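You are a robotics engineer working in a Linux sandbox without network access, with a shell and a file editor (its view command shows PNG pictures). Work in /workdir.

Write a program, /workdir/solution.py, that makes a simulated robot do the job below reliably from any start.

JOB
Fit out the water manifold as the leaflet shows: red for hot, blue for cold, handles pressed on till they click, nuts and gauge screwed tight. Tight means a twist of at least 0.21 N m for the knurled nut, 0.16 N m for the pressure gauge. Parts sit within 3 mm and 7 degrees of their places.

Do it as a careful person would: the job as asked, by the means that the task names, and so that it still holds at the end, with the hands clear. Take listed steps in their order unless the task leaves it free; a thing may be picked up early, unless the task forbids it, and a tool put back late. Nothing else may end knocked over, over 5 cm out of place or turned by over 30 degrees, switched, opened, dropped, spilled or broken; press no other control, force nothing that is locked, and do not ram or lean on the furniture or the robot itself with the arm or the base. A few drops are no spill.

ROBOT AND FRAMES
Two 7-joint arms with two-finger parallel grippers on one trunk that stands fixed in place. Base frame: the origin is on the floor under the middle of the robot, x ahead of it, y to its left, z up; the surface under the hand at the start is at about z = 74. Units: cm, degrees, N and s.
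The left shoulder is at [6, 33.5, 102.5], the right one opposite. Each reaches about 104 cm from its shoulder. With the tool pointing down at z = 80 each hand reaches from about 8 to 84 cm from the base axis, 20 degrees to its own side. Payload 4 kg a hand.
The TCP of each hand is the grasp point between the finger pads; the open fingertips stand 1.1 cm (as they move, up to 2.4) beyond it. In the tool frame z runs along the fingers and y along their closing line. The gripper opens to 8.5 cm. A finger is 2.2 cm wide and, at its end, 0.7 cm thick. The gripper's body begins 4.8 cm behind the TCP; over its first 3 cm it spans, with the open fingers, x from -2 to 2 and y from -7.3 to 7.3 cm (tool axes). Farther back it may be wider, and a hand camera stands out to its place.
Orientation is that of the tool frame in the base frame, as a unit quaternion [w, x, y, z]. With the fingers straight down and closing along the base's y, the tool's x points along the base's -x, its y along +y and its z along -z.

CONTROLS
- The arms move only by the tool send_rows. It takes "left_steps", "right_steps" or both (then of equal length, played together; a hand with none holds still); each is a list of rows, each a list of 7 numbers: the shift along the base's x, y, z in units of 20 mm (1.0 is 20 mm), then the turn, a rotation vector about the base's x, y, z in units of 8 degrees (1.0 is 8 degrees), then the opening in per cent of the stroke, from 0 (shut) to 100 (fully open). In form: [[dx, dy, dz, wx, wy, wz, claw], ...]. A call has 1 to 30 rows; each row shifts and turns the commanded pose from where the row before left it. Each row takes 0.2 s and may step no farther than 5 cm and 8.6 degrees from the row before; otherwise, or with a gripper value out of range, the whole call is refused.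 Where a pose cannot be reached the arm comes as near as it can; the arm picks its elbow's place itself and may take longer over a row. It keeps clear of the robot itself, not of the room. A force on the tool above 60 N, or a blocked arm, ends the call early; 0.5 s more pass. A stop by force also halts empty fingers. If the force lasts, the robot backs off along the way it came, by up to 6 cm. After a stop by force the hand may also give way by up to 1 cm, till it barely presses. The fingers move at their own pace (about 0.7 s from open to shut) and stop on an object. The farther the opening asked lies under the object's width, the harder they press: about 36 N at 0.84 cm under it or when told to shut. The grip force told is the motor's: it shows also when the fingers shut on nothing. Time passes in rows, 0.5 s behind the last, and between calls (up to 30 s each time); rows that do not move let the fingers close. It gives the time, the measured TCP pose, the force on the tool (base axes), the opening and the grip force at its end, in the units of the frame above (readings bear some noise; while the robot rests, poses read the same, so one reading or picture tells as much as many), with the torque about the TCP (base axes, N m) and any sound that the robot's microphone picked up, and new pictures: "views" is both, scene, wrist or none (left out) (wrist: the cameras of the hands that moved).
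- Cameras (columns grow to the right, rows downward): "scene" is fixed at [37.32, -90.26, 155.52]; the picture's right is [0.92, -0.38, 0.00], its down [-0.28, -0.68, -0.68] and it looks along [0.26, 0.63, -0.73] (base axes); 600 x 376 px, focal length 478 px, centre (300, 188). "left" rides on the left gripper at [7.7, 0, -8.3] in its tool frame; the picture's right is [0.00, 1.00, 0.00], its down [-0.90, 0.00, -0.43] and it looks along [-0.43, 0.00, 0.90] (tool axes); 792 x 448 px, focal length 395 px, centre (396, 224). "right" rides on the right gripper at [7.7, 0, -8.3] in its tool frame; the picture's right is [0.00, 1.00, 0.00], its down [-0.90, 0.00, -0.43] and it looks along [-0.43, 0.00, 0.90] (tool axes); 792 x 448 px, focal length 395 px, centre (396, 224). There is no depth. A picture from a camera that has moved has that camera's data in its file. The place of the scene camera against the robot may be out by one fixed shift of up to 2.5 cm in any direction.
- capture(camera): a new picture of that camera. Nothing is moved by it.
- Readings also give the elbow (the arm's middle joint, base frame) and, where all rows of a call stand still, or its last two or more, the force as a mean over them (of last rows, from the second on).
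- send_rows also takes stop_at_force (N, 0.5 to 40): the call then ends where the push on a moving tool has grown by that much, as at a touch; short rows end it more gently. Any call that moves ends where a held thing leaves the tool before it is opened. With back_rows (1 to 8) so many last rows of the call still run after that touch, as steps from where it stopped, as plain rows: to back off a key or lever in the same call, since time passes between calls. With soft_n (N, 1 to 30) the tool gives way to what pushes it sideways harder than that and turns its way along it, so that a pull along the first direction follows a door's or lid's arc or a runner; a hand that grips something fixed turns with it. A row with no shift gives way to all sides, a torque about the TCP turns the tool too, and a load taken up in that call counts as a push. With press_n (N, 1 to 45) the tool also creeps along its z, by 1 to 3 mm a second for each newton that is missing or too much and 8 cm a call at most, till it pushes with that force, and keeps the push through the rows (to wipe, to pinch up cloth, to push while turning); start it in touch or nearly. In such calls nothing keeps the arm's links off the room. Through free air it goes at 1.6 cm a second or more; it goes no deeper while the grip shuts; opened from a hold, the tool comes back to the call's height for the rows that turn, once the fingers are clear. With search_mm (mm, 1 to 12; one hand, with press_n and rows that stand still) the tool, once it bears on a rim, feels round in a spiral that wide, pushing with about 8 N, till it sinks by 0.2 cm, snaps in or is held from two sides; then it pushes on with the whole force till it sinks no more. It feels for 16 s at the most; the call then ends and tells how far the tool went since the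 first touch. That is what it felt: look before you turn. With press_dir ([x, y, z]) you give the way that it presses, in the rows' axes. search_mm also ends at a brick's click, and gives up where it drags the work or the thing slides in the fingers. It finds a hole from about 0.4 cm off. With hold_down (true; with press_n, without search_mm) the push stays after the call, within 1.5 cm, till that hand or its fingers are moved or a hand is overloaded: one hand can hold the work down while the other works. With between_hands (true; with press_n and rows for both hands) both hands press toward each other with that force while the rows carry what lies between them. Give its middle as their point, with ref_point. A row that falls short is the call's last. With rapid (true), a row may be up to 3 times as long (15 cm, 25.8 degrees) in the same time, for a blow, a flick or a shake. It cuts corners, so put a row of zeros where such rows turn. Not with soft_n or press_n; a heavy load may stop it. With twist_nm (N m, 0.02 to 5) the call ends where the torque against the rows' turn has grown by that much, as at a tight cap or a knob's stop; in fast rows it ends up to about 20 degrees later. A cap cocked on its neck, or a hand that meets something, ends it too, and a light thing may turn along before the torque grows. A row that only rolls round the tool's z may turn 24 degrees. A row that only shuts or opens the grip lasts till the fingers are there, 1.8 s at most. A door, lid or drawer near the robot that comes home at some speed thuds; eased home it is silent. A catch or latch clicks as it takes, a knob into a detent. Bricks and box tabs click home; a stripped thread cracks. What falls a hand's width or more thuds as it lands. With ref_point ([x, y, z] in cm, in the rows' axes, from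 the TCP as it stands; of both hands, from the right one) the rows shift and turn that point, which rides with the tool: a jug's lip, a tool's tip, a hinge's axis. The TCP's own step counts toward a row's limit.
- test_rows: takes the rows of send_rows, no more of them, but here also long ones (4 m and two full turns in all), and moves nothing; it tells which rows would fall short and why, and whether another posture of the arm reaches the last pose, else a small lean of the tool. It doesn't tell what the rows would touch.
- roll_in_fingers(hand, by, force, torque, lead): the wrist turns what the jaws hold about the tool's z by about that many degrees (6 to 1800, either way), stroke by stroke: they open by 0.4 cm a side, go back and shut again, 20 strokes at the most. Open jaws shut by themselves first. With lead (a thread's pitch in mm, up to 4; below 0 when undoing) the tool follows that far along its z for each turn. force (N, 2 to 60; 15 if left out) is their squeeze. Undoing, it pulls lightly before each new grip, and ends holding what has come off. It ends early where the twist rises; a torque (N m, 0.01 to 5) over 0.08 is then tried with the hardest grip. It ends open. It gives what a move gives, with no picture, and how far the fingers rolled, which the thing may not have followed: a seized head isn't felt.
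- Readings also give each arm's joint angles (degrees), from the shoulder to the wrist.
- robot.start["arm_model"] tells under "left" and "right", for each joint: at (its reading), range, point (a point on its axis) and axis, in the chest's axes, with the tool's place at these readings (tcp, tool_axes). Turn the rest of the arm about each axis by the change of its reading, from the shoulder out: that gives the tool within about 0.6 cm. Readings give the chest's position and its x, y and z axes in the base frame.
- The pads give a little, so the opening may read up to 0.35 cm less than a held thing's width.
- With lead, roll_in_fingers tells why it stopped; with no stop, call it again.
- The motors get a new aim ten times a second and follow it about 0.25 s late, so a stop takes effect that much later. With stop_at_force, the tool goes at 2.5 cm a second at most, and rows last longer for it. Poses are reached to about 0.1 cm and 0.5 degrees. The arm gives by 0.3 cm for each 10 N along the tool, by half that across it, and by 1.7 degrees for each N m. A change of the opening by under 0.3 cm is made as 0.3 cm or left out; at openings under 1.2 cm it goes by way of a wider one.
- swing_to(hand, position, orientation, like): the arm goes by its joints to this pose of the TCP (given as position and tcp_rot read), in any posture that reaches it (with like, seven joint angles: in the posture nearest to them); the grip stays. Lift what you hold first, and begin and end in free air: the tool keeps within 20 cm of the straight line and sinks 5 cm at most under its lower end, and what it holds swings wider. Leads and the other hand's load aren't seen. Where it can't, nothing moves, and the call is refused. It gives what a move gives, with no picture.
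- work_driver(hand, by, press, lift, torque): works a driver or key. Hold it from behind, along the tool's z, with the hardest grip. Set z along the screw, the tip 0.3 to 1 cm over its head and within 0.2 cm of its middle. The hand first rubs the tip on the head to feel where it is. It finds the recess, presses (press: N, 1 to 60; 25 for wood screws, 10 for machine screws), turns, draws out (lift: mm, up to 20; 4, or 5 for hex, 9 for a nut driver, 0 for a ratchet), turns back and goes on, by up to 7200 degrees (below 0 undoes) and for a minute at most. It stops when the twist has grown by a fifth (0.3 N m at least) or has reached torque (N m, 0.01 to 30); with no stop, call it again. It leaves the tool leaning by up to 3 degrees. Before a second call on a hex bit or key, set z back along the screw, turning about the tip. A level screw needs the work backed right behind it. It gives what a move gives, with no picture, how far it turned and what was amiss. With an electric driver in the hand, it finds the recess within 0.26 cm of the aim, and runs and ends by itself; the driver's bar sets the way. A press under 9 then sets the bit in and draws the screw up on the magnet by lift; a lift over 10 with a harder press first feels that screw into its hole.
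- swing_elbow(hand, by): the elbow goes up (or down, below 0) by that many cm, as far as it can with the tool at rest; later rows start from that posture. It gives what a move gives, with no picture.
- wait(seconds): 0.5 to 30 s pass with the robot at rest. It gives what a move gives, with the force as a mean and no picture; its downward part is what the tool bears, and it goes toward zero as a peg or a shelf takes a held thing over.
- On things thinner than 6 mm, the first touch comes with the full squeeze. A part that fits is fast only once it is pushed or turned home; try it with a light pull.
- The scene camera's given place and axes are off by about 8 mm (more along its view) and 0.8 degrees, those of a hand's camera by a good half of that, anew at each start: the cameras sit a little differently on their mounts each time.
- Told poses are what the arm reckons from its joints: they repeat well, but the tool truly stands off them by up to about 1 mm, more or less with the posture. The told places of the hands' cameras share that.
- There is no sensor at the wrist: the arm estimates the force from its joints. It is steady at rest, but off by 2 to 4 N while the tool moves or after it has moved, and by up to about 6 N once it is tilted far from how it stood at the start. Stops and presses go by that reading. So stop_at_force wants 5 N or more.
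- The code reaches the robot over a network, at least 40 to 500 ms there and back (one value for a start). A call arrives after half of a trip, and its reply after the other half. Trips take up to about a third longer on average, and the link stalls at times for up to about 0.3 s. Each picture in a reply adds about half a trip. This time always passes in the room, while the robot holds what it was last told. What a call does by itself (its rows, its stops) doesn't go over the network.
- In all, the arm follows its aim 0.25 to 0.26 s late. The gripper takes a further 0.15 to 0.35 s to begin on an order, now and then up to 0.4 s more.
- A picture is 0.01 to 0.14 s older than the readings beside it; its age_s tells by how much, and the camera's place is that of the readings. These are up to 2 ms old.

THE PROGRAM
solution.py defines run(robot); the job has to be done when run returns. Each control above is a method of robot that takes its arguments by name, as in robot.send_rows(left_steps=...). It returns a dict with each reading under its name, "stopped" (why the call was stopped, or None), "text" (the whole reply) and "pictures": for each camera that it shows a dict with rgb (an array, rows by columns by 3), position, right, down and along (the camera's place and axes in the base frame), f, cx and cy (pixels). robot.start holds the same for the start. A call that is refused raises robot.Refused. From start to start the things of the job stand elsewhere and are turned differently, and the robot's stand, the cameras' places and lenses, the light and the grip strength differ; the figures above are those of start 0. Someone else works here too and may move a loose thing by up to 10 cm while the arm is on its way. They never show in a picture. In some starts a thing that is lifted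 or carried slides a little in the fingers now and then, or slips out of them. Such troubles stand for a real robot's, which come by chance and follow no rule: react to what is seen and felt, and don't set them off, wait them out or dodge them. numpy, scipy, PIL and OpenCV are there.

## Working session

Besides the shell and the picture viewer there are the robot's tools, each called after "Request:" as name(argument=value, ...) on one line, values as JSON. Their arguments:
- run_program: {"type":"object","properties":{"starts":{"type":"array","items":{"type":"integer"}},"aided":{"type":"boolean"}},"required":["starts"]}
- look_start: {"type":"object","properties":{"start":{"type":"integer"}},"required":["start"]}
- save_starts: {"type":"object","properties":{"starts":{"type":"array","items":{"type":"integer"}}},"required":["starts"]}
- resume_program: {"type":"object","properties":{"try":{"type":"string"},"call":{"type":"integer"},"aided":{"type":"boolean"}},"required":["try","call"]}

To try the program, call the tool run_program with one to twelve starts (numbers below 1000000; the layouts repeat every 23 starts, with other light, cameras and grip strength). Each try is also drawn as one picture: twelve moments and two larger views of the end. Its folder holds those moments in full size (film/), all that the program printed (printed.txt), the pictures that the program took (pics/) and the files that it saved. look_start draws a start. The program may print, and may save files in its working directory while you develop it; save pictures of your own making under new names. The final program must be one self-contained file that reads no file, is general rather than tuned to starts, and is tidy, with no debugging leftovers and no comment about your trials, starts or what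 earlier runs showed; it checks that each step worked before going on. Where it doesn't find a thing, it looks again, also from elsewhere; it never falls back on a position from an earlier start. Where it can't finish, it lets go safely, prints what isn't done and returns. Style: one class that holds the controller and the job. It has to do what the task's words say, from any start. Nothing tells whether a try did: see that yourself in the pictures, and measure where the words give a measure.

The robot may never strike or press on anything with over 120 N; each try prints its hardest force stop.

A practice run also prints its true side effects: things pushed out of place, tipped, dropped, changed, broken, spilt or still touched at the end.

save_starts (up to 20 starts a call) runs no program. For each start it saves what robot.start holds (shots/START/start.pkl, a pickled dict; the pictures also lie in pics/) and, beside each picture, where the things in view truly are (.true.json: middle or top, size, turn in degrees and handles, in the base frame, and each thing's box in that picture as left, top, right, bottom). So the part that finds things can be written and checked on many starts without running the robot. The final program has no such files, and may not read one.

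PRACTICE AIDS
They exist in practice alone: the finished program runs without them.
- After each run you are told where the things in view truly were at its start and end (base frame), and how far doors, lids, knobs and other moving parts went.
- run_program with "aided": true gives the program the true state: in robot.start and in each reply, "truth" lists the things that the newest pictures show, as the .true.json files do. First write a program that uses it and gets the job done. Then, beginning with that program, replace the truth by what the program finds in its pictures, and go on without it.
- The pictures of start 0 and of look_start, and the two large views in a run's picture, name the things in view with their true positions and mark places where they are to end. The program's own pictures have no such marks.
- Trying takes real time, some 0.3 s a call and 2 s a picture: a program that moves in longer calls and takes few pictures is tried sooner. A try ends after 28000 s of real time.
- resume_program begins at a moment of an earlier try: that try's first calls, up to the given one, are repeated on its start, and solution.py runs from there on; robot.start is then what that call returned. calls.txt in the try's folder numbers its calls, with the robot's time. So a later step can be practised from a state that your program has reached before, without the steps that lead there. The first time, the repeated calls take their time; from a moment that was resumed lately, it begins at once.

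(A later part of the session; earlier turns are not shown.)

```bash
cd /workdir; sed -n 1,520p dev/main.py
```

```text
"""Fits out the water manifold as its leaflet shows, with the right arm and its camera.

Lengths are in cm and angles in degrees. A tool pose is a TCP position, a yaw and a pitch: the
fingers always close along a level line, and a positive pitch turns the camera underneath.
"""
from collections import Counter
from contextlib import suppress
from functools import lru_cache
from itertools import islice, product
from types import SimpleNamespace as Record

import cv2
import numpy as np
from scipy.spatial.transform import Rotation

UP = np.array([0.0, 0.0, 1.0])
TABLE = 74.0
SHOULDER = np.array([6.0, -33.5, 102.5])
UPPER_ARM, FOREARM, WRIST_TO_TCP = 42.1, 31.4, 30.95
EASY_POSTURE = [-9.0, 15.0, 0.0, 90.0, 0.0, 75.0, 0.0]
CAMERA_PLACE = np.array([7.7, 0.0, -8.27])
CAMERA_AXES = np.array([[0.0, -0.9029, -0.4298], [1.0, 0.0, 0.0], [0.0, -0.4298, 0.9029]])

HIDDEN, GREEN, RED, BLUE, WARM, GREY, WHITE, DARK = range(8)

# The map of the work area.
CELL = 0.25
MAP_X, MAP_Y = np.meshgrid(np.arange(15, 115, CELL), np.arange(-75, 45, CELL), indexing="ij")

# The manifold's frame: origin on the table between the outlets, x to the header, y along it.
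BRANCHES = (10.8, 4.2, -4.2, -10.8)
BOARD_TOP, OUTLET_TOP, STEM_TOP = 1.8, 6.45, 6.87
STEM_X, PORT_X = 5.82, 10.53


def turn(axis, degrees):
    """The rotation matrix about the axis "x", "y" or "z"."""
    cos, sin = np.cos(np.radians(degrees)), np.sin(np.radians(degrees))
    return np.array({"x": [[1, 0, 0], [0, cos, -sin], [0, sin, cos]], "y": [[cos, 0, sin], [0, 1, 0], [-sin, 0, cos]],
                     "z": [[cos, -sin, 0], [sin, cos, 0], [0, 0, 1]]}[axis])


@lru_cache(maxsize=4096)
def tool_axes(yaw, pitch):
    return turn("z", yaw) @ turn("y", -pitch) @ np.diag([-1.0, 1.0, -1.0])


def wrap(degrees):
    return (degrees + 180) % 360 - 180


def azimuth(vector):
    return np.degrees(np.arctan2(vector[1], vector[0]))


def quaternion(axes):
    return np.roll(Rotation.from_matrix(axes).as_quat(), 1).tolist()


def tip_length(width):
    """How far the fingertips stand beyond the TCP at this opening."""
    return np.interp(width, [0, 2.5, 4, 5.1, 6.5, 7.5, 8.5], [2.4, 2.35, 2.22, 2.05, 1.75, 1.47, 1.1])


def box(x0, x1, y0, y1, z0, z1):
    return np.array([(x, y, z) for x in (x0, x1) for y in (y0, y1) for z in (z0, z1)], float)


def rounded_box(x, y, z0, z1, bevel):
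    return np.vstack([box(a - x, x - a, b - y, y - b, z0 + c, z1 - c) for a, b, c in bevel * (1 - np.eye(3))])


def circle(radius, z, x=0.0, y=0.0, count=32):
    angle = np.arange(count) * 2 * np.pi / count
    return np.stack([x + radius * np.cos(angle), y + radius * np.sin(angle), np.full(count, z)], 1)


def cylinder(radius, z0, z1, x=0.0, y=0.0):
    return np.vstack([circle(radius, z0, x, y), circle(radius, z1, x, y)])


def rectangle(x0, x1, y0, y1, z):
    return np.array([(x0, y0, z), (x1, y0, z), (x1, y1, z), (x0, y1, z)], float)


def finger_boxes(width):
    """Both fingers as boxes in the tool frame, from the tips back to the knuckles."""
    half, tip = width / 2, float(tip_length(width))
    boxes = []
    for side in (1, -1):
        for x, y0, y1, z0, z1 in ((1.1, half, half + 0.7, tip - 0.8, tip),
                                  (1.1, half, half + 1.35, tip - 3.8, tip - 0.8),
                                  (1.4, half + 0.3, half + 2.4, tip - 4.4, tip - 3.4),
                                  (2.0, half + 0.1, half + 1.5, -5.0, tip - 3.9),
                                  (1.4, half + 0.5, half + 3.3, -5.0, tip - 4.3),
                                  (2.0, 0.0, 5.6 + half * 0.4, -9.5, -4.8)):
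            boxes.append((-x, x, side * y0, side * y1, z0, z1))
    return boxes


def surface_points(boxes, spacing):
    points = []
    for bounds in boxes:
        ticks = [np.linspace(a, b, int(abs(b - a) / spacing) + 2) for a, b in zip(bounds[::2], bounds[1::2])]
        grid = np.stack(np.meshgrid(*ticks, indexing="ij"), 3)
        shell = np.ones(grid.shape[:3], bool)
        shell[1:-1, 1:-1, 1:-1] = False
        points.append(grid[shell])
    return np.vstack(points)


@lru_cache(maxsize=None)
def hand_points(*widths):
    """Points on the hand at these openings, in the tool frame: those of the pads, and all the rest."""
    fingers = [finger_boxes(width) for width in widths]
    pads = [bounds for boxes in fingers for bounds in boxes if bounds[1] < 1.2]
    links = [bounds for bounds in fingers[-1] if bounds[1] > 1.2]
    body = [(-3.8, 3.8, -3.8, 3.8, -18, -9.5), (-5.5, -3, -2, 2, -12.6, -8.5), (3, 10, -3, 3, -12, -8.6),
            (3.5, 8, -4.5, 4.5, -18, -13.5)]
    return surface_points(pads, 0.45), np.vstack([surface_points(links, 1.0), surface_points(body, 1.5),
                                                  surface_points([(-4.8, 4.8, -4.8, 4.8, -37, -18)], 3.0)])


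def posture(place, yaw, pitch, longest=72.6):
    """With the elbow up: the yaw as the wrist has to count it, and how strained the arm is (inf: no way)."""
    axes = tool_axes(yaw, pitch)
    span = place - WRIST_TO_TCP * axes[:, 2] - SHOULDER
    length, bearing = np.linalg.norm(span), azimuth(span)
    if not 27 < length < longest or abs(bearing) > 80:
        return yaw, np.inf
    droop = np.arccos((length ** 2 + FOREARM ** 2 - UPPER_ARM ** 2) / (2 * length * FOREARM))
    forearm = turn("z", bearing) @ turn("y", np.degrees(droop - np.arcsin(span[2] / length)))[:, 0]
    x, y, z = forearm @ axes
    bend, roll = np.degrees(np.arccos(np.clip(z, -1, 1))), np.degrees(np.arctan2(y, x))
    strain = max(0, length - 69) / 3 + max(0, bend - 95) / 15 + max(0, 30 - bend) / 10 + (roll / 120) ** 4
    yaw = 180 + bearing + roll + wrap(yaw - 180 - bearing - roll)
    return yaw, strain if 14 < bend < 114 and abs(roll) < 158 else np.inf


def manifold_boxes():
    """The manifold as boxes in its own frame."""
    boxes = [(-3.5, 13.5, -15, 15, 0, BOARD_TOP), (9.1, 11.9, -15.9, 15.9, 2.4, 5.1), (9.4, 11.6, -1.1, 1.1, 4, OUTLET_TOP)]
    for y in BRANCHES:
        boxes += [(0, 10, y - 0.9, y + 0.9, 2, 4.6), (4.5, 7.1, y - 1.2, y + 1.2, 2, 5.0),
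                  (5.1, 6.5, y - 0.7, y + 0.7, 5, STEM_TOP), (-1.25, 1.25, y - 1.25, y + 1.25, 2, OUTLET_TOP)]
    return boxes + [(8.3, 12.7, y - 0.6, y + 0.6, 1.8, 5.7) for y in (7.5, -7.5)]


def painted_boxes():
    """The manifold's own red and blue bits: collars, supply pipes and labels."""
    return [(x0, x1, side * y0, side * y1, z0, z1) for side in (1, -1) for x0, x1, y0, y1, z0, z1 in
            ((8.2, 12.8, 6.8, 8.2, 1.8, 5.8), (9.6, 11.4, 14, 16.2, 2.8, 4.8), (-3.2, -2, 6.1, 8.9, 1.8, 1.8))]


def manifold_rims():
    """The manifold's sharp level edges: first those that are easy to tell apart, then the rest."""
    bold = [rectangle(-3.5, 13.5, -15, 15, BOARD_TOP), rectangle(-3.2, -2.03, 6.14, 8.91, BOARD_TOP),
            rectangle(-3.2, -2.03, -8.91, -6.14, BOARD_TOP)]
    fine = [circle(radius, OUTLET_TOP, PORT_X) for radius in (1.05, 0.7)]
    for y in BRANCHES:
        fine += [circle(1.21, OUTLET_TOP, 0, y), circle(0.83, OUTLET_TOP, 0, y),
                 rectangle(STEM_X - 0.42, STEM_X + 0.42, y - 0.25, y + 0.25, STEM_TOP)]
    return [(rim, 1) for rim in bold], [(rim, 1) for rim in fine]


def rings(z, *radii):
    return [(circle(radius, z), np.sign(z)) for radius in radii]


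def tilts(axis, *angles):
    return [turn(axis, angle) for angle in angles]


# Each thing about its middle, z up as fitted: its convex solids, and its rims with the side that
# they face. "shade" is how far its edges are told by brightness as well as by colour, "rests" are the
# ways in which it can lie on a level top, "area" is what it covers in a picture (cm2).
SHAPES = {
    "slab": Record(solids=[box(*manifold_boxes()[0])], rims=[], shade=0.0),
    "board": Record(solids=[], rims=manifold_rims()[0], shade=0.3),
    "manifold": Record(solids=[], rims=sum(manifold_rims(), []), shade=0.3),
    "handle": Record(solids=[box(-2.2, 2.2, -0.5, 0.5, 0.05, 1.25), box(-0.95, 0.95, -0.8, 0.8, -1.25, 0.05)],
                     rims=[], shade=0.05, rests=tilts("x", 103, 0, 180) + tilts("y", 37), area=(2.5, 14)),
    "gauge": Record(solids=[cylinder(2.5, 0.3, 2.3), cylinder(0.8, -0.9, 0.3), cylinder(0.62, -2.3, -0.9)],
                    rims=rings(2.3, 2.25), shade=0.3, rests=tilts("x", 0, 52, 90, 180), area=(7, 36)),
    "pipe": Record(solids=[cylinder(0.8, -3.5, 3.5)], rims=[], shade=0.05, rests=tilts("x", 0, 90), area=(1.5, 18)),
    "ferrule": Record(solids=[cylinder(1.09, -0.5, 0.5)], rims=rings(0.5, 0.85) + rings(-0.5, 0.85),
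                      shade=0.2, rests=tilts("x", 0, 90), area=(1.2, 7.5)),
    "nut": Record(solids=[cylinder(1.58, -1.2, 1.2)], rims=rings(1.2, 0.86) + rings(-1.2, 1.25),
                  shade=0.4, rests=tilts("x", 0, 90, 180), area=(3, 17)),
}
COLOURS = {"red": (RED,), "blue": (BLUE,), "brass": (WARM,), "plain": (GREY, WHITE, DARK)}
KINDS = {"red": ("handle", "pipe"), "blue": ("handle", "pipe"), "brass": ("ferrule",), "plain": ("nut", "gauge")}
RACK_FLOOR, RACK_TOP, CLUTTER_TOP = 0.6, 3.0, 6.5

# How each part is handled. "grip": the height on it that the pads take, "depth": how far the tips
# reach past that, "slant": the most that the tool may lean from its axis when it is fitted, "seat":
# its middle's height once put on, "entry": how far above that it first meets its mate, "leeway": how
# far short of its seat it is surely on, "screw": how far it then goes down its thread, "twists": the
# torque to tighten it with, and the least that will do if the pads slip at that (N m).
PARTS = {
    "handle": Record(grip=0.65, depth=0.5, slant=0, seat=7.3, entry=0.82, leeway=0.05, screw=0, twists=()),
    "gauge": Record(grip=1.3, depth=1.0, slant=45, seat=8.2, entry=0.55, leeway=0.42, screw=0.5, twists=(0.4, 0.28)),
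    "pipe": Record(grip=2.2, depth=1.2, slant=50, seat=8.2, entry=1.75, leeway=0.9, screw=0, twists=()),
    "ferrule": Record(grip=0.15, depth=0.5, slant=50, seat=7.0, entry=5.2, leeway=0.9, screw=0, twists=()),
    "nut": Record(grip=0.5, depth=0.7, slant=50, seat=7.2, entry=5.7, leeway=0.6, screw=0.5, twists=(0.45, 0.32)),
}
THREAD_PITCH = 0.165

# Scores of a find: worth a try if there is no better one, good enough, beyond doubt.
LIKELY, SURE, CERTAIN = 0.52, 0.66, 0.78

# Ever tighter ways to take a part: the room kept round the pads and round the rest of the hand,
# and how much wider than the part the fingers open.
SQUEEZES = (Record(pads=0.5, body=0.75, play=1.6, cost=0.0), Record(pads=0.25, body=0.5, play=0.9, cost=1.5),
            Record(pads=0.0, body=0.25, play=0.6, cost=5.0))
PITCHES = (0, -4, -8, -12, -16, -24, -32, -39, -45, -50, -54, -58, 8, 16, 24, 32, 39, 45)


def placed(thing, points):
    """Points of a thing's own frame in the base frame."""
    return thing.centre + points @ thing.axes.T


def corners(part):
    return placed(part, np.vstack(SHAPES[part.kind].solids))


def lean(part):
    return np.degrees(np.arccos(np.clip(part.axes[2, 2], -1, 1)))


def visible_solids(part):
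    """A part's solids as they show: a handle is rounded, an upright nut mirrors the table, a pipe stands in a hole."""
    if part.kind == "handle":
        return [rounded_box(2.2, 0.5, 0.05, 1.25, 0.17), rounded_box(0.9, 0.77, -1.25, 0.1, 0.05)]
    if part.kind == "nut" and abs(part.axes[2, 2]) > 0.9:
        return [cylinder(1.48, 1.1, 1.2) * np.sign(part.axes[2, 2])]
    if part.kind == "pipe" and abs(part.axes[2, 2]) > 0.9:
        return [cylinder(0.8, -1.3, 3.5) * np.sign(part.axes[2, 2])]
    return SHAPES[part.kind].solids


def posed(part, **changes):
    return Record(**{**vars(part), **changes})


def resting(part, height):
    """The part moved up or down till it rests at this height."""
    return posed(part, centre=part.centre + UP * (height - corners(part)[:, 2].min()))


def disc(radius):
    return cv2.getStructuringElement(cv2.MORPH_ELLIPSE, (2 * round(radius / CELL) + 1,) * 2)


def widened(layer, radius):
    """A layer of the map with all that stands out on it grown by a radius."""
    return cv2.dilate(layer.astype(np.float32), disc(radius)).astype(layer.dtype)


def opened(cells, radius):
    """Cells of the map, less those patches and strips that a disc does not fit in."""
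    return cv2.morphologyEx(cells.astype(np.uint8), cv2.MORPH_OPEN, disc(radius)) > 0


def cell_of(points):
    """The map's cells under some points, as an index."""
    row = np.clip(np.round((points[..., 0] - MAP_X[0, 0]) / CELL), 0, MAP_X.shape[0] - 1)
    column = np.clip(np.round((points[..., 1] - MAP_Y[0, 0]) / CELL), 0, MAP_X.shape[1] - 1)
    return row.astype(int), column.astype(int)


def upper_hull(x, y):
    """The indices of the points that a string stretched over them touches."""
    kept = []
    for index in range(len(x)):
        while len(kept) > 1 and ((y[index] - y[kept[-2]]) * (x[kept[-1]] - x[kept[-2]])
                                 >= (y[kept[-1]] - y[kept[-2]]) * (x[index] - x[kept[-2]]) - 1e-6):
            kept.pop()
        kept.append(index)
    return np.array(kept)


def footprint(points):
    """The map's cells under a convex solid."""
    mask = np.zeros(MAP_X.shape, np.uint8)
    ManifoldFitter.paint(mask, ((points[:, :2] - [MAP_X[0, 0], MAP_Y[0, 0]]) / CELL)[:, ::-1], 1)
    return mask > 0


class ManifoldFitter:
    """The right arm's controller and the job that it does."""

    def __init__(self, robot):
        self.robot = robot
        self.troubles = (RuntimeError, robot.Refused)
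        self.reading = robot.start
        self.claw = 100.0
        self.mount = Record(place=CAMERA_PLACE.copy(), axes=CAMERA_AXES.copy())
        self.table_chroma = None
        self.manifold = None
        self.table = self.board = self.covered = self.rack = self.clutter = np.zeros(MAP_X.shape, bool)
        self.solid_heights = np.full(MAP_X.shape, TABLE, np.float32)
        self.loose, self.fitted, self.open_sites, self.misses = [], [], [], []
        self.held = None
        self.heard = ""

    # ---------------------------------------------------------------- moving

    @property
    def tcp(self):
        return np.array(self.reading["right_position"], float)

    @property
    def axes(self):
        return Rotation.from_quat(np.roll(self.reading["right_tcp_rot"], -1)).as_matrix()

    @property
    def width(self):
        return self.reading["right_grip_width"]

    @property
    def yaw(self):
        """The tool's yaw, counted through whole turns as the wrist has to."""
        rough = 180 + azimuth(self.tcp - WRIST_TO_TCP * self.axes[:, 2] - SHOULDER) + self.reading["right_joint angles"][6]
        return rough + wrap(azimuth(self.axes[:, 1]) - 90 - rough)

    @property
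    def pitch(self):
        return np.degrees(np.arctan2(-self.axes[2, 0], -self.axes[2, 2]))

    @property
    def pose(self):
        return self.tcp, self.yaw, self.pitch

    def rows_along(self, path, stride=4.5, sweep=8.0):
        """Rows that lead from where the tool stands through a list of (place, yaw, pitch)."""
        rows, place, axes, yaw, pitch = [], self.tcp, self.axes, self.yaw, self.pitch
        for goal, goal_yaw, goal_pitch in path:
            count = int(max(np.linalg.norm(goal - place) / stride,
                            np.hypot(goal_yaw - yaw, goal_pitch - pitch) / (0.9 * sweep))) + 1
            shift = (goal - place) / count
            for share in np.arange(1, count + 1) / count:
                following = tool_axes(yaw + share * (goal_yaw - yaw), pitch + share * (goal_pitch - pitch))
                swing = Rotation.from_matrix(following @ axes.T).as_rotvec(degrees=True)
                pieces = int(np.linalg.norm(swing) / sweep) + 1
                rows += [[*(shift / pieces / 2).tolist(), *(swing / pieces / 8).tolist(), self.claw]] * pieces
                axes = following
            place, yaw, pitch = goal, goal_yaw, goal_pitch
        return rows

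    def still(self, count):
        return [[0.0] * 6 + [self.claw]] * count

    def play(self, rows, views="none", **options):
        """Sends rows; returns why they were stopped, or None."""
        for first in range(0, len(rows), 30):
            self.reading = self.robot.send_rows(right_steps=rows[first:first + 30],
                                                views=views if first + 30 >= len(rows) else "none", **options)
            self.heard += str(self.reading.get("heard", ""))
            if self.held and "left the tool" in str(self.reading["stopped"]):
                self.held = None
                raise RuntimeError("the part slipped out of the fingers")
            if any("out of reach" in key for key in self.reading):
                return "out of reach"
            if self.reading["stopped"]:
                return self.reading["stopped"]
        return None

    def move(self, path, stride=4.5, **options):
        """A move through free air; raises if it doesn't get through."""
        stopped = self.play(self.rows_along(path, stride), **options)
        if stopped:
            raise RuntimeError(stopped)

    def settle_at(self, pose, tolerance=0.05):
        """Comes to rest exactly at a pose nearby."""
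        for _ in range(3):
            stopped = self.play(self.rows_along([pose], 2.5) + self.still(2))
            if stopped:
                raise RuntimeError(stopped)
            if np.linalg.norm(self.tcp - pose[0]) < tolerance:
                break

    def lower(self, pose, force, stride=0.3):
        """Goes down to a pose; returns whether it touched something on the way."""
        stopped = self.play(self.rows_along([pose], stride), stop_at_force=force)
        if stopped == "out of reach":
            raise RuntimeError(stopped)
        return bool(stopped)

    def press(self, force, **options):
        """Pushes straight down, then eases off."""
        self.play(self.still(6), press_n=force, press_dir=[0, 0, -1], **options)
        self.play(self.still(4), press_n=4, press_dir=[0, 0, -1])

    def rise_to(self, height):
        """Goes straight up, as far as the arm can."""
        if self.tcp[2] < height:
            self.play(self.rows_along([(np.r_[self.tcp[:2], height], self.yaw, self.pitch)], 2.5))

    def set_opening(self, width):
        self.claw = float(np.clip(width / 0.0852, 0, 100))
        self.play(self.still(1))

    def route(self, goal, width=None):
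        """A path from here to just over a goal that keeps the hand and its load over everything."""
        points = np.vstack(hand_points(round(self.width, 1), round(self.width if width is None else width, 1)))
        if self.held:
            points = np.vstack([points[::2], corners(self.held)])
        heights = widened(self.heights(), 1.0)
        start = self.pose
        middle = (start[0] + goal[0]) / 2 - SHOULDER
        middle[:2] *= np.clip(np.linalg.norm(middle[:2]), 42, 52) / np.linalg.norm(middle[:2])
        middle += SHOULDER
        best = (np.inf, None)
        for detour, vias in enumerate(([], [(goal[0], *start[1:])], [(start[0], *goal[1:])],
                                       [(middle, *start[1:]), (middle, *goal[1:])],
                                       [(middle, start[1], 0.0), (middle, goal[1], 0.0)])):
            stations = np.array([np.r_[place, yaw, pitch] for place, yaw, pitch in (start, *vias, goal)])
            steps = np.diff(stations, axis=0)
            ends = np.r_[0, np.cumsum(np.hypot(np.linalg.norm(steps[:, :2], axis=1),
                                               np.linalg.norm(steps[:, 3:], axis=1) / 3) + 0.01)]
            along = np.union1d(np.arange(0, ends[-1], 1.0), ends)
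            poses = np.stack([np.interp(along, ends, column) for column in stations.T], 1)
            for pose in poses:
                spread = points @ tool_axes(*pose[3:]).T
                pose[2] = (heights[cell_of(pose[:3] + spread)] - spread[:, 2]).max() + 1.2
            poses[0, 2], poses[-1, 2] = max(poses[0, 2], start[0][2]), max(poses[-1, 2], goal[0][2])
            kept = upper_hull(along, poses[:, 2])
            poses[:, 2] = np.interp(along, along[kept], poses[kept, 2])
            strains = [posture(pose[:3], *pose[3:], longest=73.4)[1] for pose in poses[::2]]
            cost = 100 * np.isinf(strains).sum() + detour + poses[:, 2].max() / 4
            if cost < best[0]:
                kept = np.union1d(kept, np.searchsorted(along, ends))
                best = (cost, [(pose[:3], *pose[3:]) for pose in poses[kept]])
            if best[0] < detour + 1 + (TABLE + 16) / 4:
                break
        return best[1]

    def travel(self, goal, width=None, **options):
        """Rises, then goes to just over a goal, with the fingers opening to a width on the way."""
        path = self.route(goal, width)
        if path[0][0][2] > self.tcp[2] + 0.3:
            self.move(path[:1], stride=2.5)
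        joints = self.reading["right_joint angles"]
        if abs(joints[0]) > 100:
            self.take_easy_posture()
            path = self.route(goal, width)
        elif abs(joints[2]) > 25:
            self.reading = self.robot.swing_elbow(hand="right", by=30)
        if width is not None:
            self.claw = float(np.clip(width / 0.0852, 0, 100))
        stopped = self.play(self.rows_along(path[1:]) + self.still(2), **options)
        if stopped:
            raise RuntimeError(stopped)

    def take_easy_posture(self):
        """Swings the arm, high over the table, to where its elbow is up and its wrist is not twisted."""
        self.rise_to(TABLE + 26)
        self.reading = self.robot.swing_to(hand="right", position=[45.0, -40.0, 106.0],
                                           orientation=quaternion(tool_axes(180, 0)), like=EASY_POSTURE)

    def park_left_arm(self):
        self.reading = self.robot.swing_to(hand="left", position=[32.0, 55.0, 108.0],
                                           orientation=quaternion(tool_axes(0, 0)))

    # ---------------------------------------------------------------- pictures

    def look(self, path=()):
        """Goes along a path, lets the arm settle and takes a picture."""
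        self.play(self.rows_along(path) + self.still(2), views="wrist")
        return self.view()

    def view(self):
        """The hand camera's picture of the newest reply, or a fresh one."""
        pictures = self.reading.get("pictures") or self.robot.capture(camera="right")["pictures"]
        return self.make_view(pictures["right"], self.tcp, self.width)

    def make_view(self, picture, tcp, width):
        told = np.stack([picture["right"], picture["down"], picture["along"]], 1)
        view = Record(tcp=tcp, tool=told @ CAMERA_AXES.T, focal=picture["f"], colours=None, masks={},
                      middle=np.array([picture["cx"], picture["cy"]], float),
                      tone=np.log(cv2.GaussianBlur(picture["rgb"].astype(np.float32), (0, 0), 0.7) + 15))
        view.open = np.ones(view.tone.shape[:2], np.uint8)
        for bounds in finger_boxes(width):
            self.paint(view.open, self.project(view, tcp + box(*bounds) @ view.tool.T), 0)
        view.open = cv2.erode(view.open, np.ones((7, 7), np.uint8), borderValue=0)
        return view

    def camera(self, view):
        return view.tcp + view.tool @ self.mount.place, view.tool @ self.mount.axes

    def project(self, view, points):
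        eye, axes = self.camera(view)
        seen = (points - eye) @ axes
        return view.middle + view.focal * seen[..., :2] / np.maximum(seen[..., 2:], 0.5)

    @staticmethod
    def paint(image, pixels, value):
        """Fills the convex hull of some pixels."""
        corners = np.round(np.clip(pixels, -1e5, 1e5) * 16).astype(np.int32)
        cv2.fillConvexPoly(image, cv2.convexHull(corners), value, shift=4)

    @staticmethod
    def sample(image, pixels):
        """The image's values at these pixels, 0 outside it."""
        u, v = np.round(pixels[..., 0]).astype(int), np.round(pixels[..., 1]).astype(int)
        inside = (u >= 0) & (u < image.shape[1]) & (v >= 0) & (v < image.shape[0])
        return image[v * inside, u * inside] * inside

    @staticmethod
    def chroma(view):
        tone = cv2.GaussianBlur(view.tone, (0, 0), 0.8)
        return tone[..., 0] - tone[..., 1], tone[..., 2] - tone[..., 1], tone.mean(2)

    def learn_table_colour(self, views):
        """The table's green is the commonest greenish chroma; all colours are judged against it."""
        counts = 0
        for view in views:
```

```bash
cd /workdir; sed -n 520,1010p dev/main.py
```

```text
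        for view in views:
            red, blue, _ = self.chroma(view)
            greenish = (view.open > 0) & (red + blue < -0.12)
            counts = counts + np.histogram2d(red[greenish], blue[greenish], 100, [[-0.5, 0.5], [-0.8, 0.2]])[0]
        peak = np.unravel_index(cv2.GaussianBlur(counts, (0, 0), 1.5).argmax(), counts.shape)
        self.table_chroma = np.array([-0.495, -0.795]) + 0.01 * np.array(peak)

    def colours(self, view):
        """Sorts a picture's pixels into colour classes."""
        if view.colours is None:
            red, blue, light = self.chroma(view)
            table, level = self.table_chroma, np.median(light)
            for span in (0.09, 0.05, 0.04):
                near = (np.hypot(red - table[0], blue - table[1]) < span) & (view.open > 0)
                if near.mean() > 0.03:
                    table, level = (np.median(red[near]), np.median(blue[near])), np.median(light[near])
            red, blue, light = red - table[0], blue - table[1], light - level
            view.light = light
            view.colours = np.select(
                [view.open == 0,
                 (red > 0.42) & (blue > -0.12 - 0.1 * red),
                 (blue - red > 0.25) & (blue > 0.24),
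                 (red - blue > 0.22) & (red > 0.12),
                 (np.abs(red - 0.01) < 0.075) & (np.abs(blue - 0.01) < 0.075) & (light < 0.35) & (light > -0.85),
                 light < -0.45,
                 light > 0.22],
                [HIDDEN, RED, BLUE, WARM, GREEN, DARK, WHITE], GREY).astype(np.uint8)
        return view.colours

    def plan_view(self, views, height):
        """For each colour class, in how many pictures each cell of the map shows it at this height."""
        cells = np.stack([MAP_X, MAP_Y, np.full(MAP_X.shape, TABLE + height)], 2)
        seen = np.stack([self.sample(self.colours(view), self.project(view, cells)) for view in views])
        return np.stack([(seen == colour).sum(0) for colour in range(8)]).astype(np.float32)

    # ---------------------------------------------------------------- fitting shapes to pictures

    def outline(self, view, thing):
        """Points along a thing's edges that the picture should show, with their pixels and normals."""
        shape, eye = SHAPES[thing.kind], self.camera(view)[0]
        loops, hulls = [], []
        for solid in visible_solids(thing):
            points = placed(thing, solid)
            pixels = self.project(view, points).astype(np.float32)
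            order = cv2.convexHull(pixels, returnPoints=False).ravel()
            loops.append(points[order])
            hulls.append(pixels[order])
        for rim, side in shape.rims:
            points = placed(thing, rim)
            sight = eye - points.mean(0)
            if side * sight @ thing.axes[:, 2] > 0.25 * np.linalg.norm(sight):
                loops.append(points)
        found = []
        for index, loop in enumerate(loops):
            loop = np.vstack([loop, loop[:1]])
            steps = np.diff(self.project(view, loop), axis=0)
            lengths = np.linalg.norm(steps, axis=1) + 1e-9
            ends = np.cumsum(lengths)
            count = int(np.clip(ends[-1] / 3, 10, 60 if len(loop) > 5 else 160))
            along = (np.arange(count) + 0.5) / count * ends[-1]
            edge = np.searchsorted(ends, along)
            points = loop[edge + 1] + ((ends[edge] - along) / lengths[edge])[:, None] * (loop[edge] - loop[edge + 1])
            pixels = self.project(view, points)
            shown = self.sample(view.open, pixels) > 0
            if getattr(thing, "level", False):
                shown &= self.in_sight(points, eye)
            for other, hull in enumerate(hulls):
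                if other != index and index < len(hulls):
                    shown &= [cv2.pointPolygonTest(hull, tuple(pixel), True) < -1 for pixel in pixels]
            normals = steps[edge][:, ::-1] * [1, -1] / lengths[edge, None]
            found.append(np.hstack([points, pixels, normals])[shown])
        found = np.vstack(found)
        return found[:, :3], found[:, 3:5], found[:, 5:]

    def in_sight(self, points, eye, heights=None):
        """Which of some points nothing on a height map, else no fixed thing, hides from an eye."""
        ways = (eye - points) / np.linalg.norm(eye - points, axis=1, keepdims=True)
        sight = points[:, None] + np.r_[0.75:10:0.5, 10:30:2][:, None] * ways[:, None]
        return (sight[..., 2] > (self.solid_heights if heights is None else heights)[cell_of(sight)]).all(1)

    @staticmethod
    def nearest_edges(view, pixels, normals, reach, shade):
        """How far along each normal the clearest edge within reach lies, and how clear it is."""
        step = max(0.25, reach / 24)
        span = int(np.ceil(0.5 / step))
        count = int(reach / step) + 2 + span
        line = np.arange(-count, count + 1) * step
        spots = (pixels[:, None] + line[None, :, None] * normals[:, None]).astype(np.float32)
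        tones = cv2.remap(view.tone, spots[..., 0], spots[..., 1], cv2.INTER_CUBIC, borderMode=cv2.BORDER_REPLICATE)
        slope = (tones[:, 2 * span:] - tones[:, :-2 * span]) / (2 * span * step)
        grey = slope.mean(2, keepdims=True)
        contrast = np.sqrt(((slope - grey) ** 2).sum(2) + (shade * grey[..., 0]) ** 2)
        line = line[span:-span]
        peaks = (contrast[:, 1:-1] >= contrast[:, :-2]) & (contrast[:, 1:-1] > contrast[:, 2:])
        best = (peaks * contrast[:, 1:-1] * np.exp(-0.5 * (line[1:-1] / reach) ** 2)).argmax(1)
        each = np.arange(len(best))
        before, at, after = (contrast[each, best + k] for k in range(3))
        offsets = line[best + 1] + step * np.clip(0.5 * (before - after) / (before - 2 * at + after - 1e-9), -1, 1)
        return offsets, at * peaks[each, best]

    def fit(self, thing, views, spread, reaches, frame=None, calibrate=False):
        """Moves a thing till its edges lie on those in the pictures.

        spread: how far it may be off, in cm along and degrees about the frame's axes (else the base's).
        reaches: how far from its edges to look, in cm, round by round. With calibrate, the camera's
        seat on the hand is corrected too.
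        """
        frame = np.eye(3) if frame is None else frame
        spread = np.r_[spread[:3], np.radians(spread[3:]), [0.4] * 3, [0.008] * 3][:12 if calibrate else 6]
        moved = np.zeros(len(spread))
        for reach in reaches:
            matrix, vector = np.diag(spread ** -2), -moved / spread ** 2
            for view in views:
                points, pixels, normals = self.outline(view, thing)
                if len(points) < 6:
                    continue
                eye, axes = self.camera(view)
                seen = (points - eye) @ axes
                pixel_reach = max(1.5, reach * view.focal / np.median(seen[:, 2]))
                offsets, contrast = self.nearest_edges(view, pixels, normals, pixel_reach, SHAPES[thing.kind].shade)
                pull = np.c_[normals, -(normals * seen[:, :2]).sum(1) / seen[:, 2]] * view.focal / seen[:, 2:]
                outward = pull @ axes.T
                slopes = np.hstack([outward @ frame, np.cross(points - thing.centre, outward) @ frame,
                                    -outward @ view.tool, -np.cross(seen, pull)])[:, :len(spread)]
                weights = np.clip(contrast / 0.03, 0, 1) / (1 + (offsets / (0.4 * pixel_reach)) ** 2)
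                matrix += slopes.T @ (slopes * weights[:, None])
                vector += slopes.T @ (offsets * weights)
            step = np.linalg.solve(matrix, vector)
            moved += step
            thing.centre = thing.centre + frame @ step[:3]
            thing.axes = Rotation.from_rotvec(frame @ step[3:6]).as_matrix() @ thing.axes
            if calibrate:
                self.mount.place = self.mount.place + step[6:9]
                self.mount.axes = self.mount.axes @ Rotation.from_rotvec(step[9:]).as_matrix()
        return thing

    def edge_support(self, thing, view):
        """The share of a thing's edges that the picture bears out."""
        points, pixels, normals = self.outline(view, thing)
        if len(points) < 6:
            return 0.0
        slack = max(1.2, 0.07 * view.focal / np.linalg.norm(thing.centre - self.camera(view)[0]))
        offsets, contrast = self.nearest_edges(view, pixels, normals, 2.5 * slack, SHAPES[thing.kind].shade)
        return np.mean((np.abs(offsets) < slack) * np.clip(contrast / 0.025 - 0.6, 0, 1))

    # ---------------------------------------------------------------- finding parts

    def ray(self, view, pixels, height):
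        """Where the lines of sight through these pixels come to a height."""
        eye, axes = self.camera(view)
        rays = np.c_[(pixels - view.middle) / view.focal, np.ones(len(pixels))] @ axes.T
        return eye + rays * (height - eye[2]) / np.minimum(rays[:, 2:], -0.05)

    def mask(self, view, colour):
        """The pixels of a colour, small holes filled, less the manifold's own and the fitted parts'."""
        if colour not in view.masks:
            mask = np.isin(self.colours(view), COLOURS[colour]).astype(np.uint8)
            known = np.zeros_like(mask)
            own = {"brass": manifold_boxes(), "plain": []}.get(colour, painted_boxes())
            for solid in [placed(self.manifold, box(*bounds)) for bounds in own] + [corners(p) for p in self.fitted]:
                self.paint(known, self.project(view, solid), 1)
            mask &= 1 - cv2.dilate(known, np.ones((5, 5), np.uint8))
            mask = cv2.morphologyEx(mask, cv2.MORPH_OPEN, np.ones((1, 1) if colour == "brass" else (3, 3), np.uint8))
            mask = cv2.morphologyEx(mask, cv2.MORPH_CLOSE, np.ones((3, 3), np.uint8))
            contours = cv2.findContours(mask, cv2.RETR_LIST, cv2.CHAIN_APPROX_NONE)[0]
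            small = [contour for contour in contours if cv2.contourArea(contour) < 0.02 * mask.size]
            for contour in small:
                cv2.drawContours(mask, [contour], 0, 1, -1)
            view.masks[colour] = mask
        return view.masks[colour]

    def blobs(self, view, colour):
        """Patches of a colour on the table that may be parts."""
        eye = self.camera(view)[0]
        count, labels, stats, middles = cv2.connectedComponentsWithStats(self.mask(view, colour))
        for label in np.flatnonzero(stats[1:, cv2.CC_STAT_AREA] > 60) + 1:
            spot = self.ray(view, middles[label][None], TABLE + 1.5)[0]
            distance, depth = np.linalg.norm(spot - eye), (spot - eye) @ self.camera(view)[1][:, 2]
            area = stats[label, cv2.CC_STAT_AREA] * (depth / view.focal) ** 2 * depth / distance
            kinds = [kind for kind in KINDS[colour] if SHAPES[kind].area[0] < area < SHAPES[kind].area[1]]
            if kinds and self.table[cell_of(spot)] and distance < 55:
                pixels = np.argwhere(labels == label)[:, ::-1]
                cut = (cv2.dilate((labels == label).astype(np.uint8), np.ones((5, 5))) > view.open).any()
                yield Record(view=view, colour=colour, kinds=kinds, pixels=pixels[::len(pixels) // 60 + 1],
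                             rank=distance ** 2 / (eye[2] - TABLE) + 30 * cut)

    def views_of(self, point, views, most=4):
        """The best pictures of a point: near, steep and with nothing fixed in the way."""
        ranked = []
        for index, view in enumerate(views):
            eye = self.camera(view)[0]
            distance = np.linalg.norm(eye - point)
            around = point + np.vstack([circle(1.0, 0, count=8), 0.5 * UP])
            seen = self.in_sight(around, eye)
            if seen.sum() > 2 and self.sample(view.open, self.project(view, around)).all():
                ranked.append((distance ** 2 / (eye[2] - point[2]) * (4 - 3 * seen.mean()), index))
        return [views[index] for _, index in sorted(ranked)[:most]]

    def overlap(self, part, view):
        """How well a part's silhouette and the patch of its colour cover each other."""
        eye = self.camera(view)[0]
        scale = view.focal / np.linalg.norm(part.centre - eye)
        solids = [self.project(view, placed(part, solid)) for solid in visible_solids(part)]
        low = np.maximum(np.vstack(solids).min(0) - 0.6 * scale, 0).astype(int)
        high = np.maximum(np.vstack(solids).max(0) + 0.6 * scale, 0).astype(int)
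        window = np.s_[low[1]:high[1], low[0]:high[0]]
        seen = self.mask(view, part.colour)[window]
        if seen.size == 0:
            return 0.0
        if part.kind == "gauge":
            seen = seen | self.mask(view, "brass")[window]
        drawn = np.zeros_like(seen)
        for pixels in solids:
            self.paint(drawn, pixels - low, 1)
        near = cv2.dilate(drawn, np.ones((int(1.2 * scale) | 1,) * 2, np.uint8))
        return (drawn & seen).sum() / max((drawn & view.open[window] | seen & near).sum(), 1)

    def judge(self, part, views):
        """Scores a part's pose from 0 to 1 by the pictures that agree with it best."""
        marks = sorted((0.5 * self.edge_support(part, view) + 0.5 * self.overlap(part, view) for view in views), reverse=True)
        part.score = float(np.average(marks[:3], weights=(3, 2, 1)[:len(marks)])) if marks else 0.0
        return part

    def likeness(self, part, views):
        """How far a would-be gauge shows its white face or brass stem, and a would-be nut its bright steel."""
        if part.kind not in ("gauge", "nut"):
            return 1.0
        shares = []
        for view in views:
            colours, sight = self.colours(view), self.camera(view)[0] - part.centre
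            facing = sight @ part.axes[:, 2] / np.linalg.norm(sight)
            if part.kind == "nut":
                image, points = view.light > -0.2, circle(1.3, 1.2 * np.sign(facing) if abs(facing) > 0.5 else 0)
            elif facing > 0.5:
                image, points = view.light > 0.4, circle(1.6, 2.3)
            else:
                image, points = colours == WARM, circle(0.3, -1.7)
            shares.append(self.sample(image, self.project(view, placed(part, points))).mean())
        return min(1.0, 0.3 + np.mean(sorted(shares)[-2:])) * (1.08 if part.kind == "gauge" else 1.0)

    def explain(self, blob, views):
        """The part, and the pose of it, that best accounts for a blob in all the pictures."""
        heights = TABLE + np.arange(0.5, 9, 0.25)
        middle = blob.pixels.mean(0)[None]
        others = [view for view in self.views_of(self.ray(blob.view, middle, TABLE + 3)[0], views, 6)
                  if view is not blob.view]
        agreement = [sum(self.sample(self.mask(view, blob.colour),
                                     self.project(view, self.ray(blob.view, blob.pixels, height))).mean()
                         for view in others) - 0.01 * height for height in heights]
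        centre = self.ray(blob.view, middle, heights[np.argmax(np.convolve(agreement - np.min(agreement),
                                                                           [1, 2, 3, 2, 1], "same"))])[0]
        views = [blob.view] + [view for view in self.views_of(centre, views) if view is not blob.view][:3]

        def guesses(kind, tilt, floor=None):
            """The two likeliest poses with this tilt that differ clearly, and how well they cover the blob."""
            poses = []
            for yaw in range(0, 360 if abs(tilt[2, 2]) < 0.99 else 180 if kind == "handle" else 1, 15):
                part = Record(kind=kind, colour=blob.colour, centre=centre, axes=turn("z", yaw) @ tilt,
                              level=floor is not None)
                if part.level:
                    part = resting(part, floor)
                    bulk = placed(part, visible_solids(part)[0].mean(0) * (0.3 if kind == "handle" else 1))
                    part.centre = part.centre + self.ray(blob.view, middle, bulk[2])[0] - bulk
                poses.append((np.mean([self.overlap(part, view) for view in views[:3]]), yaw, part))
            best = max(poses)
            others = [pose for pose in poses if abs(wrap(pose[1] - best[1])) > 100 and pose[0] > 0.8 * best[0]]
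            return [pose[::2] for pose in [best, *sorted(others)[-1:]] if pose[0] > 0.25]

        def scored(part, handicap):
            part.score = self.judge(part, views).score * self.likeness(part, views) - handicap
            return part

        found = []
        floor = TABLE + (BOARD_TOP if self.board[cell_of(centre)] else 0)
        racked = self.rack[cell_of(centre)] or not self.rack.any()
        for kind in blob.kinds:
            for order, tilt in enumerate(SHAPES[kind].rests):
                for _, part in guesses(kind, tilt, floor + RACK_FLOOR * (kind == "pipe" and order == 0 and racked)):
                    self.fit(part, views, (0.5, 0.5, 1e-3, 1e-3, 1e-3, 10), (0.6, 0.4, 0.3, 0.2, 0.12, 0.1))
                    found.append(scored(part, 0.04 * (order > 0)))
        propped = self.solid_heights[cell_of(centre + circle(2.5, 0))].max() > TABLE + 1
        if len(views) > 1 and propped and max([part.score for part in found], default=0) < SURE:
            for kind in blob.kinds:
                tries = [guess for axis in ("xy" if kind == "handle" else "x")
                         for tilt in tilts(axis, 20, 45, 70, 90, 110, 135, 160) for guess in guesses(kind, tilt)]
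                for _, part in sorted(tries, key=lambda guess: -guess[0])[:4]:
                    self.fit(part, views, (1, 1, 1, 20, 20, 20), (0.7, 0.5, 0.4, 0.3, 0.2, 0.15, 0.1, 0.1))
                    if corners(part)[:, 2].min() > TABLE - 0.3:
                        found.append(scored(part, 0.1))
        return max(found, key=lambda part: part.score, default=Record(kind=None, colour=blob.colour, centre=centre, score=0.0))

    def detect(self, views):
        """What the pictures show on the table besides the known loose parts, likeliest first."""
        found, tried = [], []
        blobs = [blob for view in views for colour in COLOURS for blob in self.blobs(view, colour)]
        for blob in sorted(blobs, key=lambda blob: (blob.colour == "plain", blob.rank)):
            middle = blob.pixels.mean(0)
            spot = self.ray(blob.view, middle[None], TABLE + 1.5)[0]
            settled = self.loose + [part for part in found if part.score > CERTAIN]
            hulls = [cv2.convexHull(self.project(blob.view, corners(part)).astype(np.float32))
                     for part in settled if blob.colour in (part.colour, "plain") or part.kind == "gauge"]
            if (all(cv2.pointPolygonTest(hull, tuple(middle), True) < -2 for hull in hulls)
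                    and sum(colour == blob.colour and np.linalg.norm(spot - other) < 2.5 for colour, other in tried) < 3):
                tried.append((blob.colour, spot))
                found.append(self.explain(blob, views))
        kept = []
        for part in sorted(found, key=lambda part: -part.score):
            if all(np.linalg.norm(part.centre - other.centre) > (2.6 if other.kind == "gauge" else 1.5)
                   for other in self.loose + kept):
                kept.append(part)
        return kept

    # ---------------------------------------------------------------- the scene

    def survey(self):
        """Pictures of the whole work area, straight down from above."""
        views = []
        for reach, bearing in ((38, -20), (58, -18), (76, -16), (76, 3), (76, 24), (58, 32), (56, 6), (36, 30)):
            eye = SHOULDER + turn("z", bearing) @ [reach, 0, 7.5]
            yaw = 180.0 + bearing
            views.append(self.look([(eye - tool_axes(yaw, -25) @ CAMERA_PLACE, yaw, -25.0)]))
        return views

    def spot_manifold(self, views):
        """The manifold's rough pose: a wood and brass oblong with table all round it."""
        counts = self.plan_view(views, BOARD_TOP)
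        total = np.maximum(counts[1:].sum(0), 1)
        warm, green = (counts[WARM] + counts[RED] + counts[BLUE]) / total, counts[GREEN] / total
        offsets = np.stack(np.meshgrid(*[np.arange(-22, 22.1, CELL)] * 2, indexing="ij"), 2)
        best = (-np.inf,)
        for yaw in np.arange(-30, 30.1, 1.0):
            local = np.abs(offsets @ turn("z", yaw)[:2, :2])
            outside = np.maximum(local[..., 0] - 8.5, local[..., 1] - 15)
            rim, surround = (outside < 0) & (outside > -1.5), (outside > 0) & (outside < 1.5)
            inside = (rim / rim.sum() + (outside < 0) / (outside < 0).sum()) / 2
            score = cv2.filter2D(warm - green, -1, inside) + cv2.filter2D(green - warm, -1, surround / surround.sum())
            cell = np.unravel_index(score.argmax(), score.shape)
            best = max(best, (score[cell], yaw, MAP_X[cell], MAP_Y[cell]))
        score, yaw, x, y = best
        axes = turn("z", yaw)
        return Record(kind="board", centre=np.array([x, y, TABLE]) - axes @ [5.0, 0, 0], axes=axes, score=score)

    def view_manifold(self):
        """Pictures of the manifold from four sides, which also show how the camera sits on the hand."""
        above = self.manifold.centre + self.manifold.axes @ [2.0, 0.0, 19.0]
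        return [self.look([(above, yaw, 0.0)]) for yaw in (280.0, 200.0, 120.0, 50.0)]

    def measure_manifold(self, views):
        """Finds the manifold's exact pose and the camera's seat together; returns how well they fit."""
        for _ in range(3):
            for self.manifold.kind, reaches in (("slab", (1.5, 1.2, 1.0, 1.0, 0.8, 0.6, 0.5, 0.4, 0.3)),
                                                ("board", (0.4, 0.3, 0.2, 0.2)),
                                                ("manifold", (0.2, 0.15, 0.12, 0.1, 0.1, 0.1, 0.1))):
                self.fit(self.manifold, views, (1, 1, 1e-3, 1e-3, 1e-3, 2), reaches, calibrate=True)
            support = np.median([self.edge_support(self.manifold, view) for view in views[-4:]])
            if support > 0.65:
                break
        return support

    def hot_side(self, views):
        """1 if the manifold's red label is on its +y side, -1 if the blue one is."""
        votes = 0
        for side, view in product((1, -1), views):
            label = placed(self.manifold, surface_points([(-3.1, -2.1, 6.3 * side, 8.7 * side, BOARD_TOP, BOARD_TOP)], 0.2))
            colours = self.sample(self.colours(view), self.project(view, label))
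            votes += side * (np.mean(colours == RED) - np.mean(colours == BLUE))
        return np.sign(votes) or 1

    def map_scene(self, views):
        """Maps the table top and the heights of the manifold and of the leaflets on it."""
        counts = self.plan_view(views, 0.0)
        green, sure = opened(counts[GREEN] > 0, 0.5), opened(counts[GREEN] > 0.4 * counts[1:].sum(0), 1.0)
        _, labels, stats, _ = cv2.connectedComponentsWithStats(sure.astype(np.uint8))
        top = labels == 1 + stats[1:, cv2.CC_STAT_AREA].argmax()
        table = footprint(np.c_[MAP_X[top], MAP_Y[top]])
        self.board = footprint(placed(self.manifold, box(*manifold_boxes()[0])))
        self.covered = table & ~green & ~widened(self.board, 1.5)
        broad = cv2.morphologyEx(self.covered.astype(np.uint8), cv2.MORPH_OPEN, np.ones((33, 33), np.uint8)) > 0
        ramp = np.zeros(MAP_X.shape, np.float32)
        for row in range(1, len(ramp)):
            ramp[row] = np.where(broad[row] | (ramp[row - 1] > 8) & ~green[row], ramp[row - 1] + 2.05 * CELL, 0)
        self.solid_heights = TABLE + np.minimum(ramp, 27.5)
        for bounds in manifold_boxes():
            self.raise_map(self.solid_heights, placed(self.manifold, box(*bounds)))
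        self.table = table & (ramp < 3)
        self.covered &= ~widened(ramp > 0, 1.0)

    @staticmethod
    def raise_map(heights, solid):
        cells = footprint(solid)
        heights[cells] = np.maximum(heights[cells], solid[:, 2].max())

    def map_clutter(self, views):
        """Maps the pipe rack and, as clutter, all else that is seen to cover the table."""
        pipes = np.array([part.centre[:2] for part in self.loose if part.kind == "pipe" and lean(part) < 10])
        if len(pipes) > 1:
            along, across = np.linalg.svd(pipes - pipes.mean(0))[2]
            offsets = np.stack([MAP_X, MAP_Y], 2) - pipes.mean(0)
            rack = self.covered & (np.abs(offsets @ along) < 20) & (np.abs(offsets @ across) < 2.2)
            self.rack = opened(rack & ~self.under([part for part in self.loose if part.kind != "pipe"], 0.25), 0.75)
        cells = self.covered & ~widened(self.rack, 1.0)
        points, heights = np.stack([MAP_X, MAP_Y, np.full(MAP_X.shape, TABLE)], 2)[cells], widened(self.heights(), 0.25)
        cells[cells] = np.any([self.in_sight(points, self.camera(view)[0], heights)
                               & (self.sample(view.open, self.project(view, points)) > 0) for view in views], 0)
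        self.clutter = opened(cells & ~self.under(self.loose, 1.5), 0.5)

    @staticmethod
    def under(parts, margin):
        """The map's cells under and round some parts."""
        return widened(np.any([footprint(corners(part)) for part in parts] + [np.zeros(MAP_X.shape, bool)], 0), margin)

    def heights(self, parts=None):
        """The height map with some parts on it, or all."""
        heights = np.maximum(self.solid_heights, TABLE + RACK_TOP * self.rack + CLUTTER_TOP * self.clutter)
        for part in self.loose + self.fitted if parts is None else parts:
            for solid in SHAPES[part.kind].solids:
                self.raise_map(heights, placed(part, solid))
        return heights.astype(np.float32)

    def study_scene(self):
        """Finds the manifold and the parts, and maps what is in the way."""
        self.park_left_arm()
        for _ in range(3):
            self.take_easy_posture()
            views = self.survey()
            self.learn_table_colour(views)
            self.manifold = self.spot_manifold(views)
            views += self.view_manifold()
            if self.measure_manifold(views) > 0.55:
                break
        else:
            raise RuntimeError("the manifold was not found")
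        self.open_sites = self.sites(self.hot_side(views))
        self.map_scene(views)
        doubts = self.take_stock(views)
        self.map_clutter(views)
        self.clear_up(doubts)

    def refit(self, part, views):
        """A copy of a loose part, corrected and scored by new pictures."""
        spread = (0.4, 0.4, 1e-3, 1e-3, 1e-3, 8) if part.level else (0.15, 0.15, 0.1, 3, 3, 3)
        return self.judge(self.fit(posed(part), views, spread, (0.5, 0.3, 0.2, 0.12, 0.08, 0.08)), views)

    def missing(self):
        """How many parts of each kind and colour are wanted and not found."""
        return (Counter((site.kind, site.colour) for site in self.open_sites)
                - Counter((part.kind, part.colour) for part in self.loose))

    def take_stock(self, views, least=SURE):
        """Brings the list of loose parts up to date with new pictures; returns the finds that stay in doubt."""
        kept, shaky = [], []
        for part in self.loose:
            seen = self.views_of(part.centre, views)
            checked = self.refit(part, seen) if seen else part
            if not seen or checked.score > SURE:
                kept.append(checked)
            elif checked.score > 0.4 or len(seen) < 2:
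                shaky.append(posed(part, score=SURE + 0.001))
        self.loose, doubts = kept, []
        for part in sorted(self.detect(views) + shaky, key=lambda part: -part.score):
            if all(np.linalg.norm(part.centre - other.centre) > 1.5 for other in self.loose):
                wanted = part.score > least and self.missing()[part.kind, part.colour]
                (self.loose if wanted else doubts).append(part)
        bare = opened(self.plan_view(views, 0.0)[GREEN] > 0, 0.5)
        self.clutter = opened(self.clutter & ~bare & ~self.under(self.loose, 1.5), 0.5)
        return doubts

    def look_around(self, point, least=SURE):
        """Looks at a place from three sides, and takes stock."""
        views, bearing = [], azimuth(point - SHOULDER)
        for side in (-60, 0, 60):
            yaw = 180 + bearing + side
            eye = np.r_[point[:2], TABLE + 30] + turn("z", bearing + 1.5 * side) @ [-3 if side == 0 else 8, 0, 0]
            for _ in range(12):
                place = eye - tool_axes(yaw, -20) @ CAMERA_PLACE
                if posture(place, yaw, -20)[1] < 1.5:
                    break
                eye = eye + 0.12 * (np.array([55, -30, eye[2]]) - eye)
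            self.travel((place, yaw, -20.0), 8.5, views="wrist")
            views.append(self.view())
        return self.take_stock(views, least)

    def clear_up(self, doubts, least=SURE):
        """Looks closer at doubtful finds while a part of their colour is missing."""
        for _ in range(6):
            missing = self.missing()
            colours = {colour for _, colour in missing} | ({"brass"} if missing["gauge", "plain"] else set())
            doubts = [part for part in doubts if part.colour in colours]
            if not doubts:
                break
            point = min(doubts, key=lambda part: np.linalg.norm(part.centre - self.manifold.centre) / 100 - part.score).centre
```

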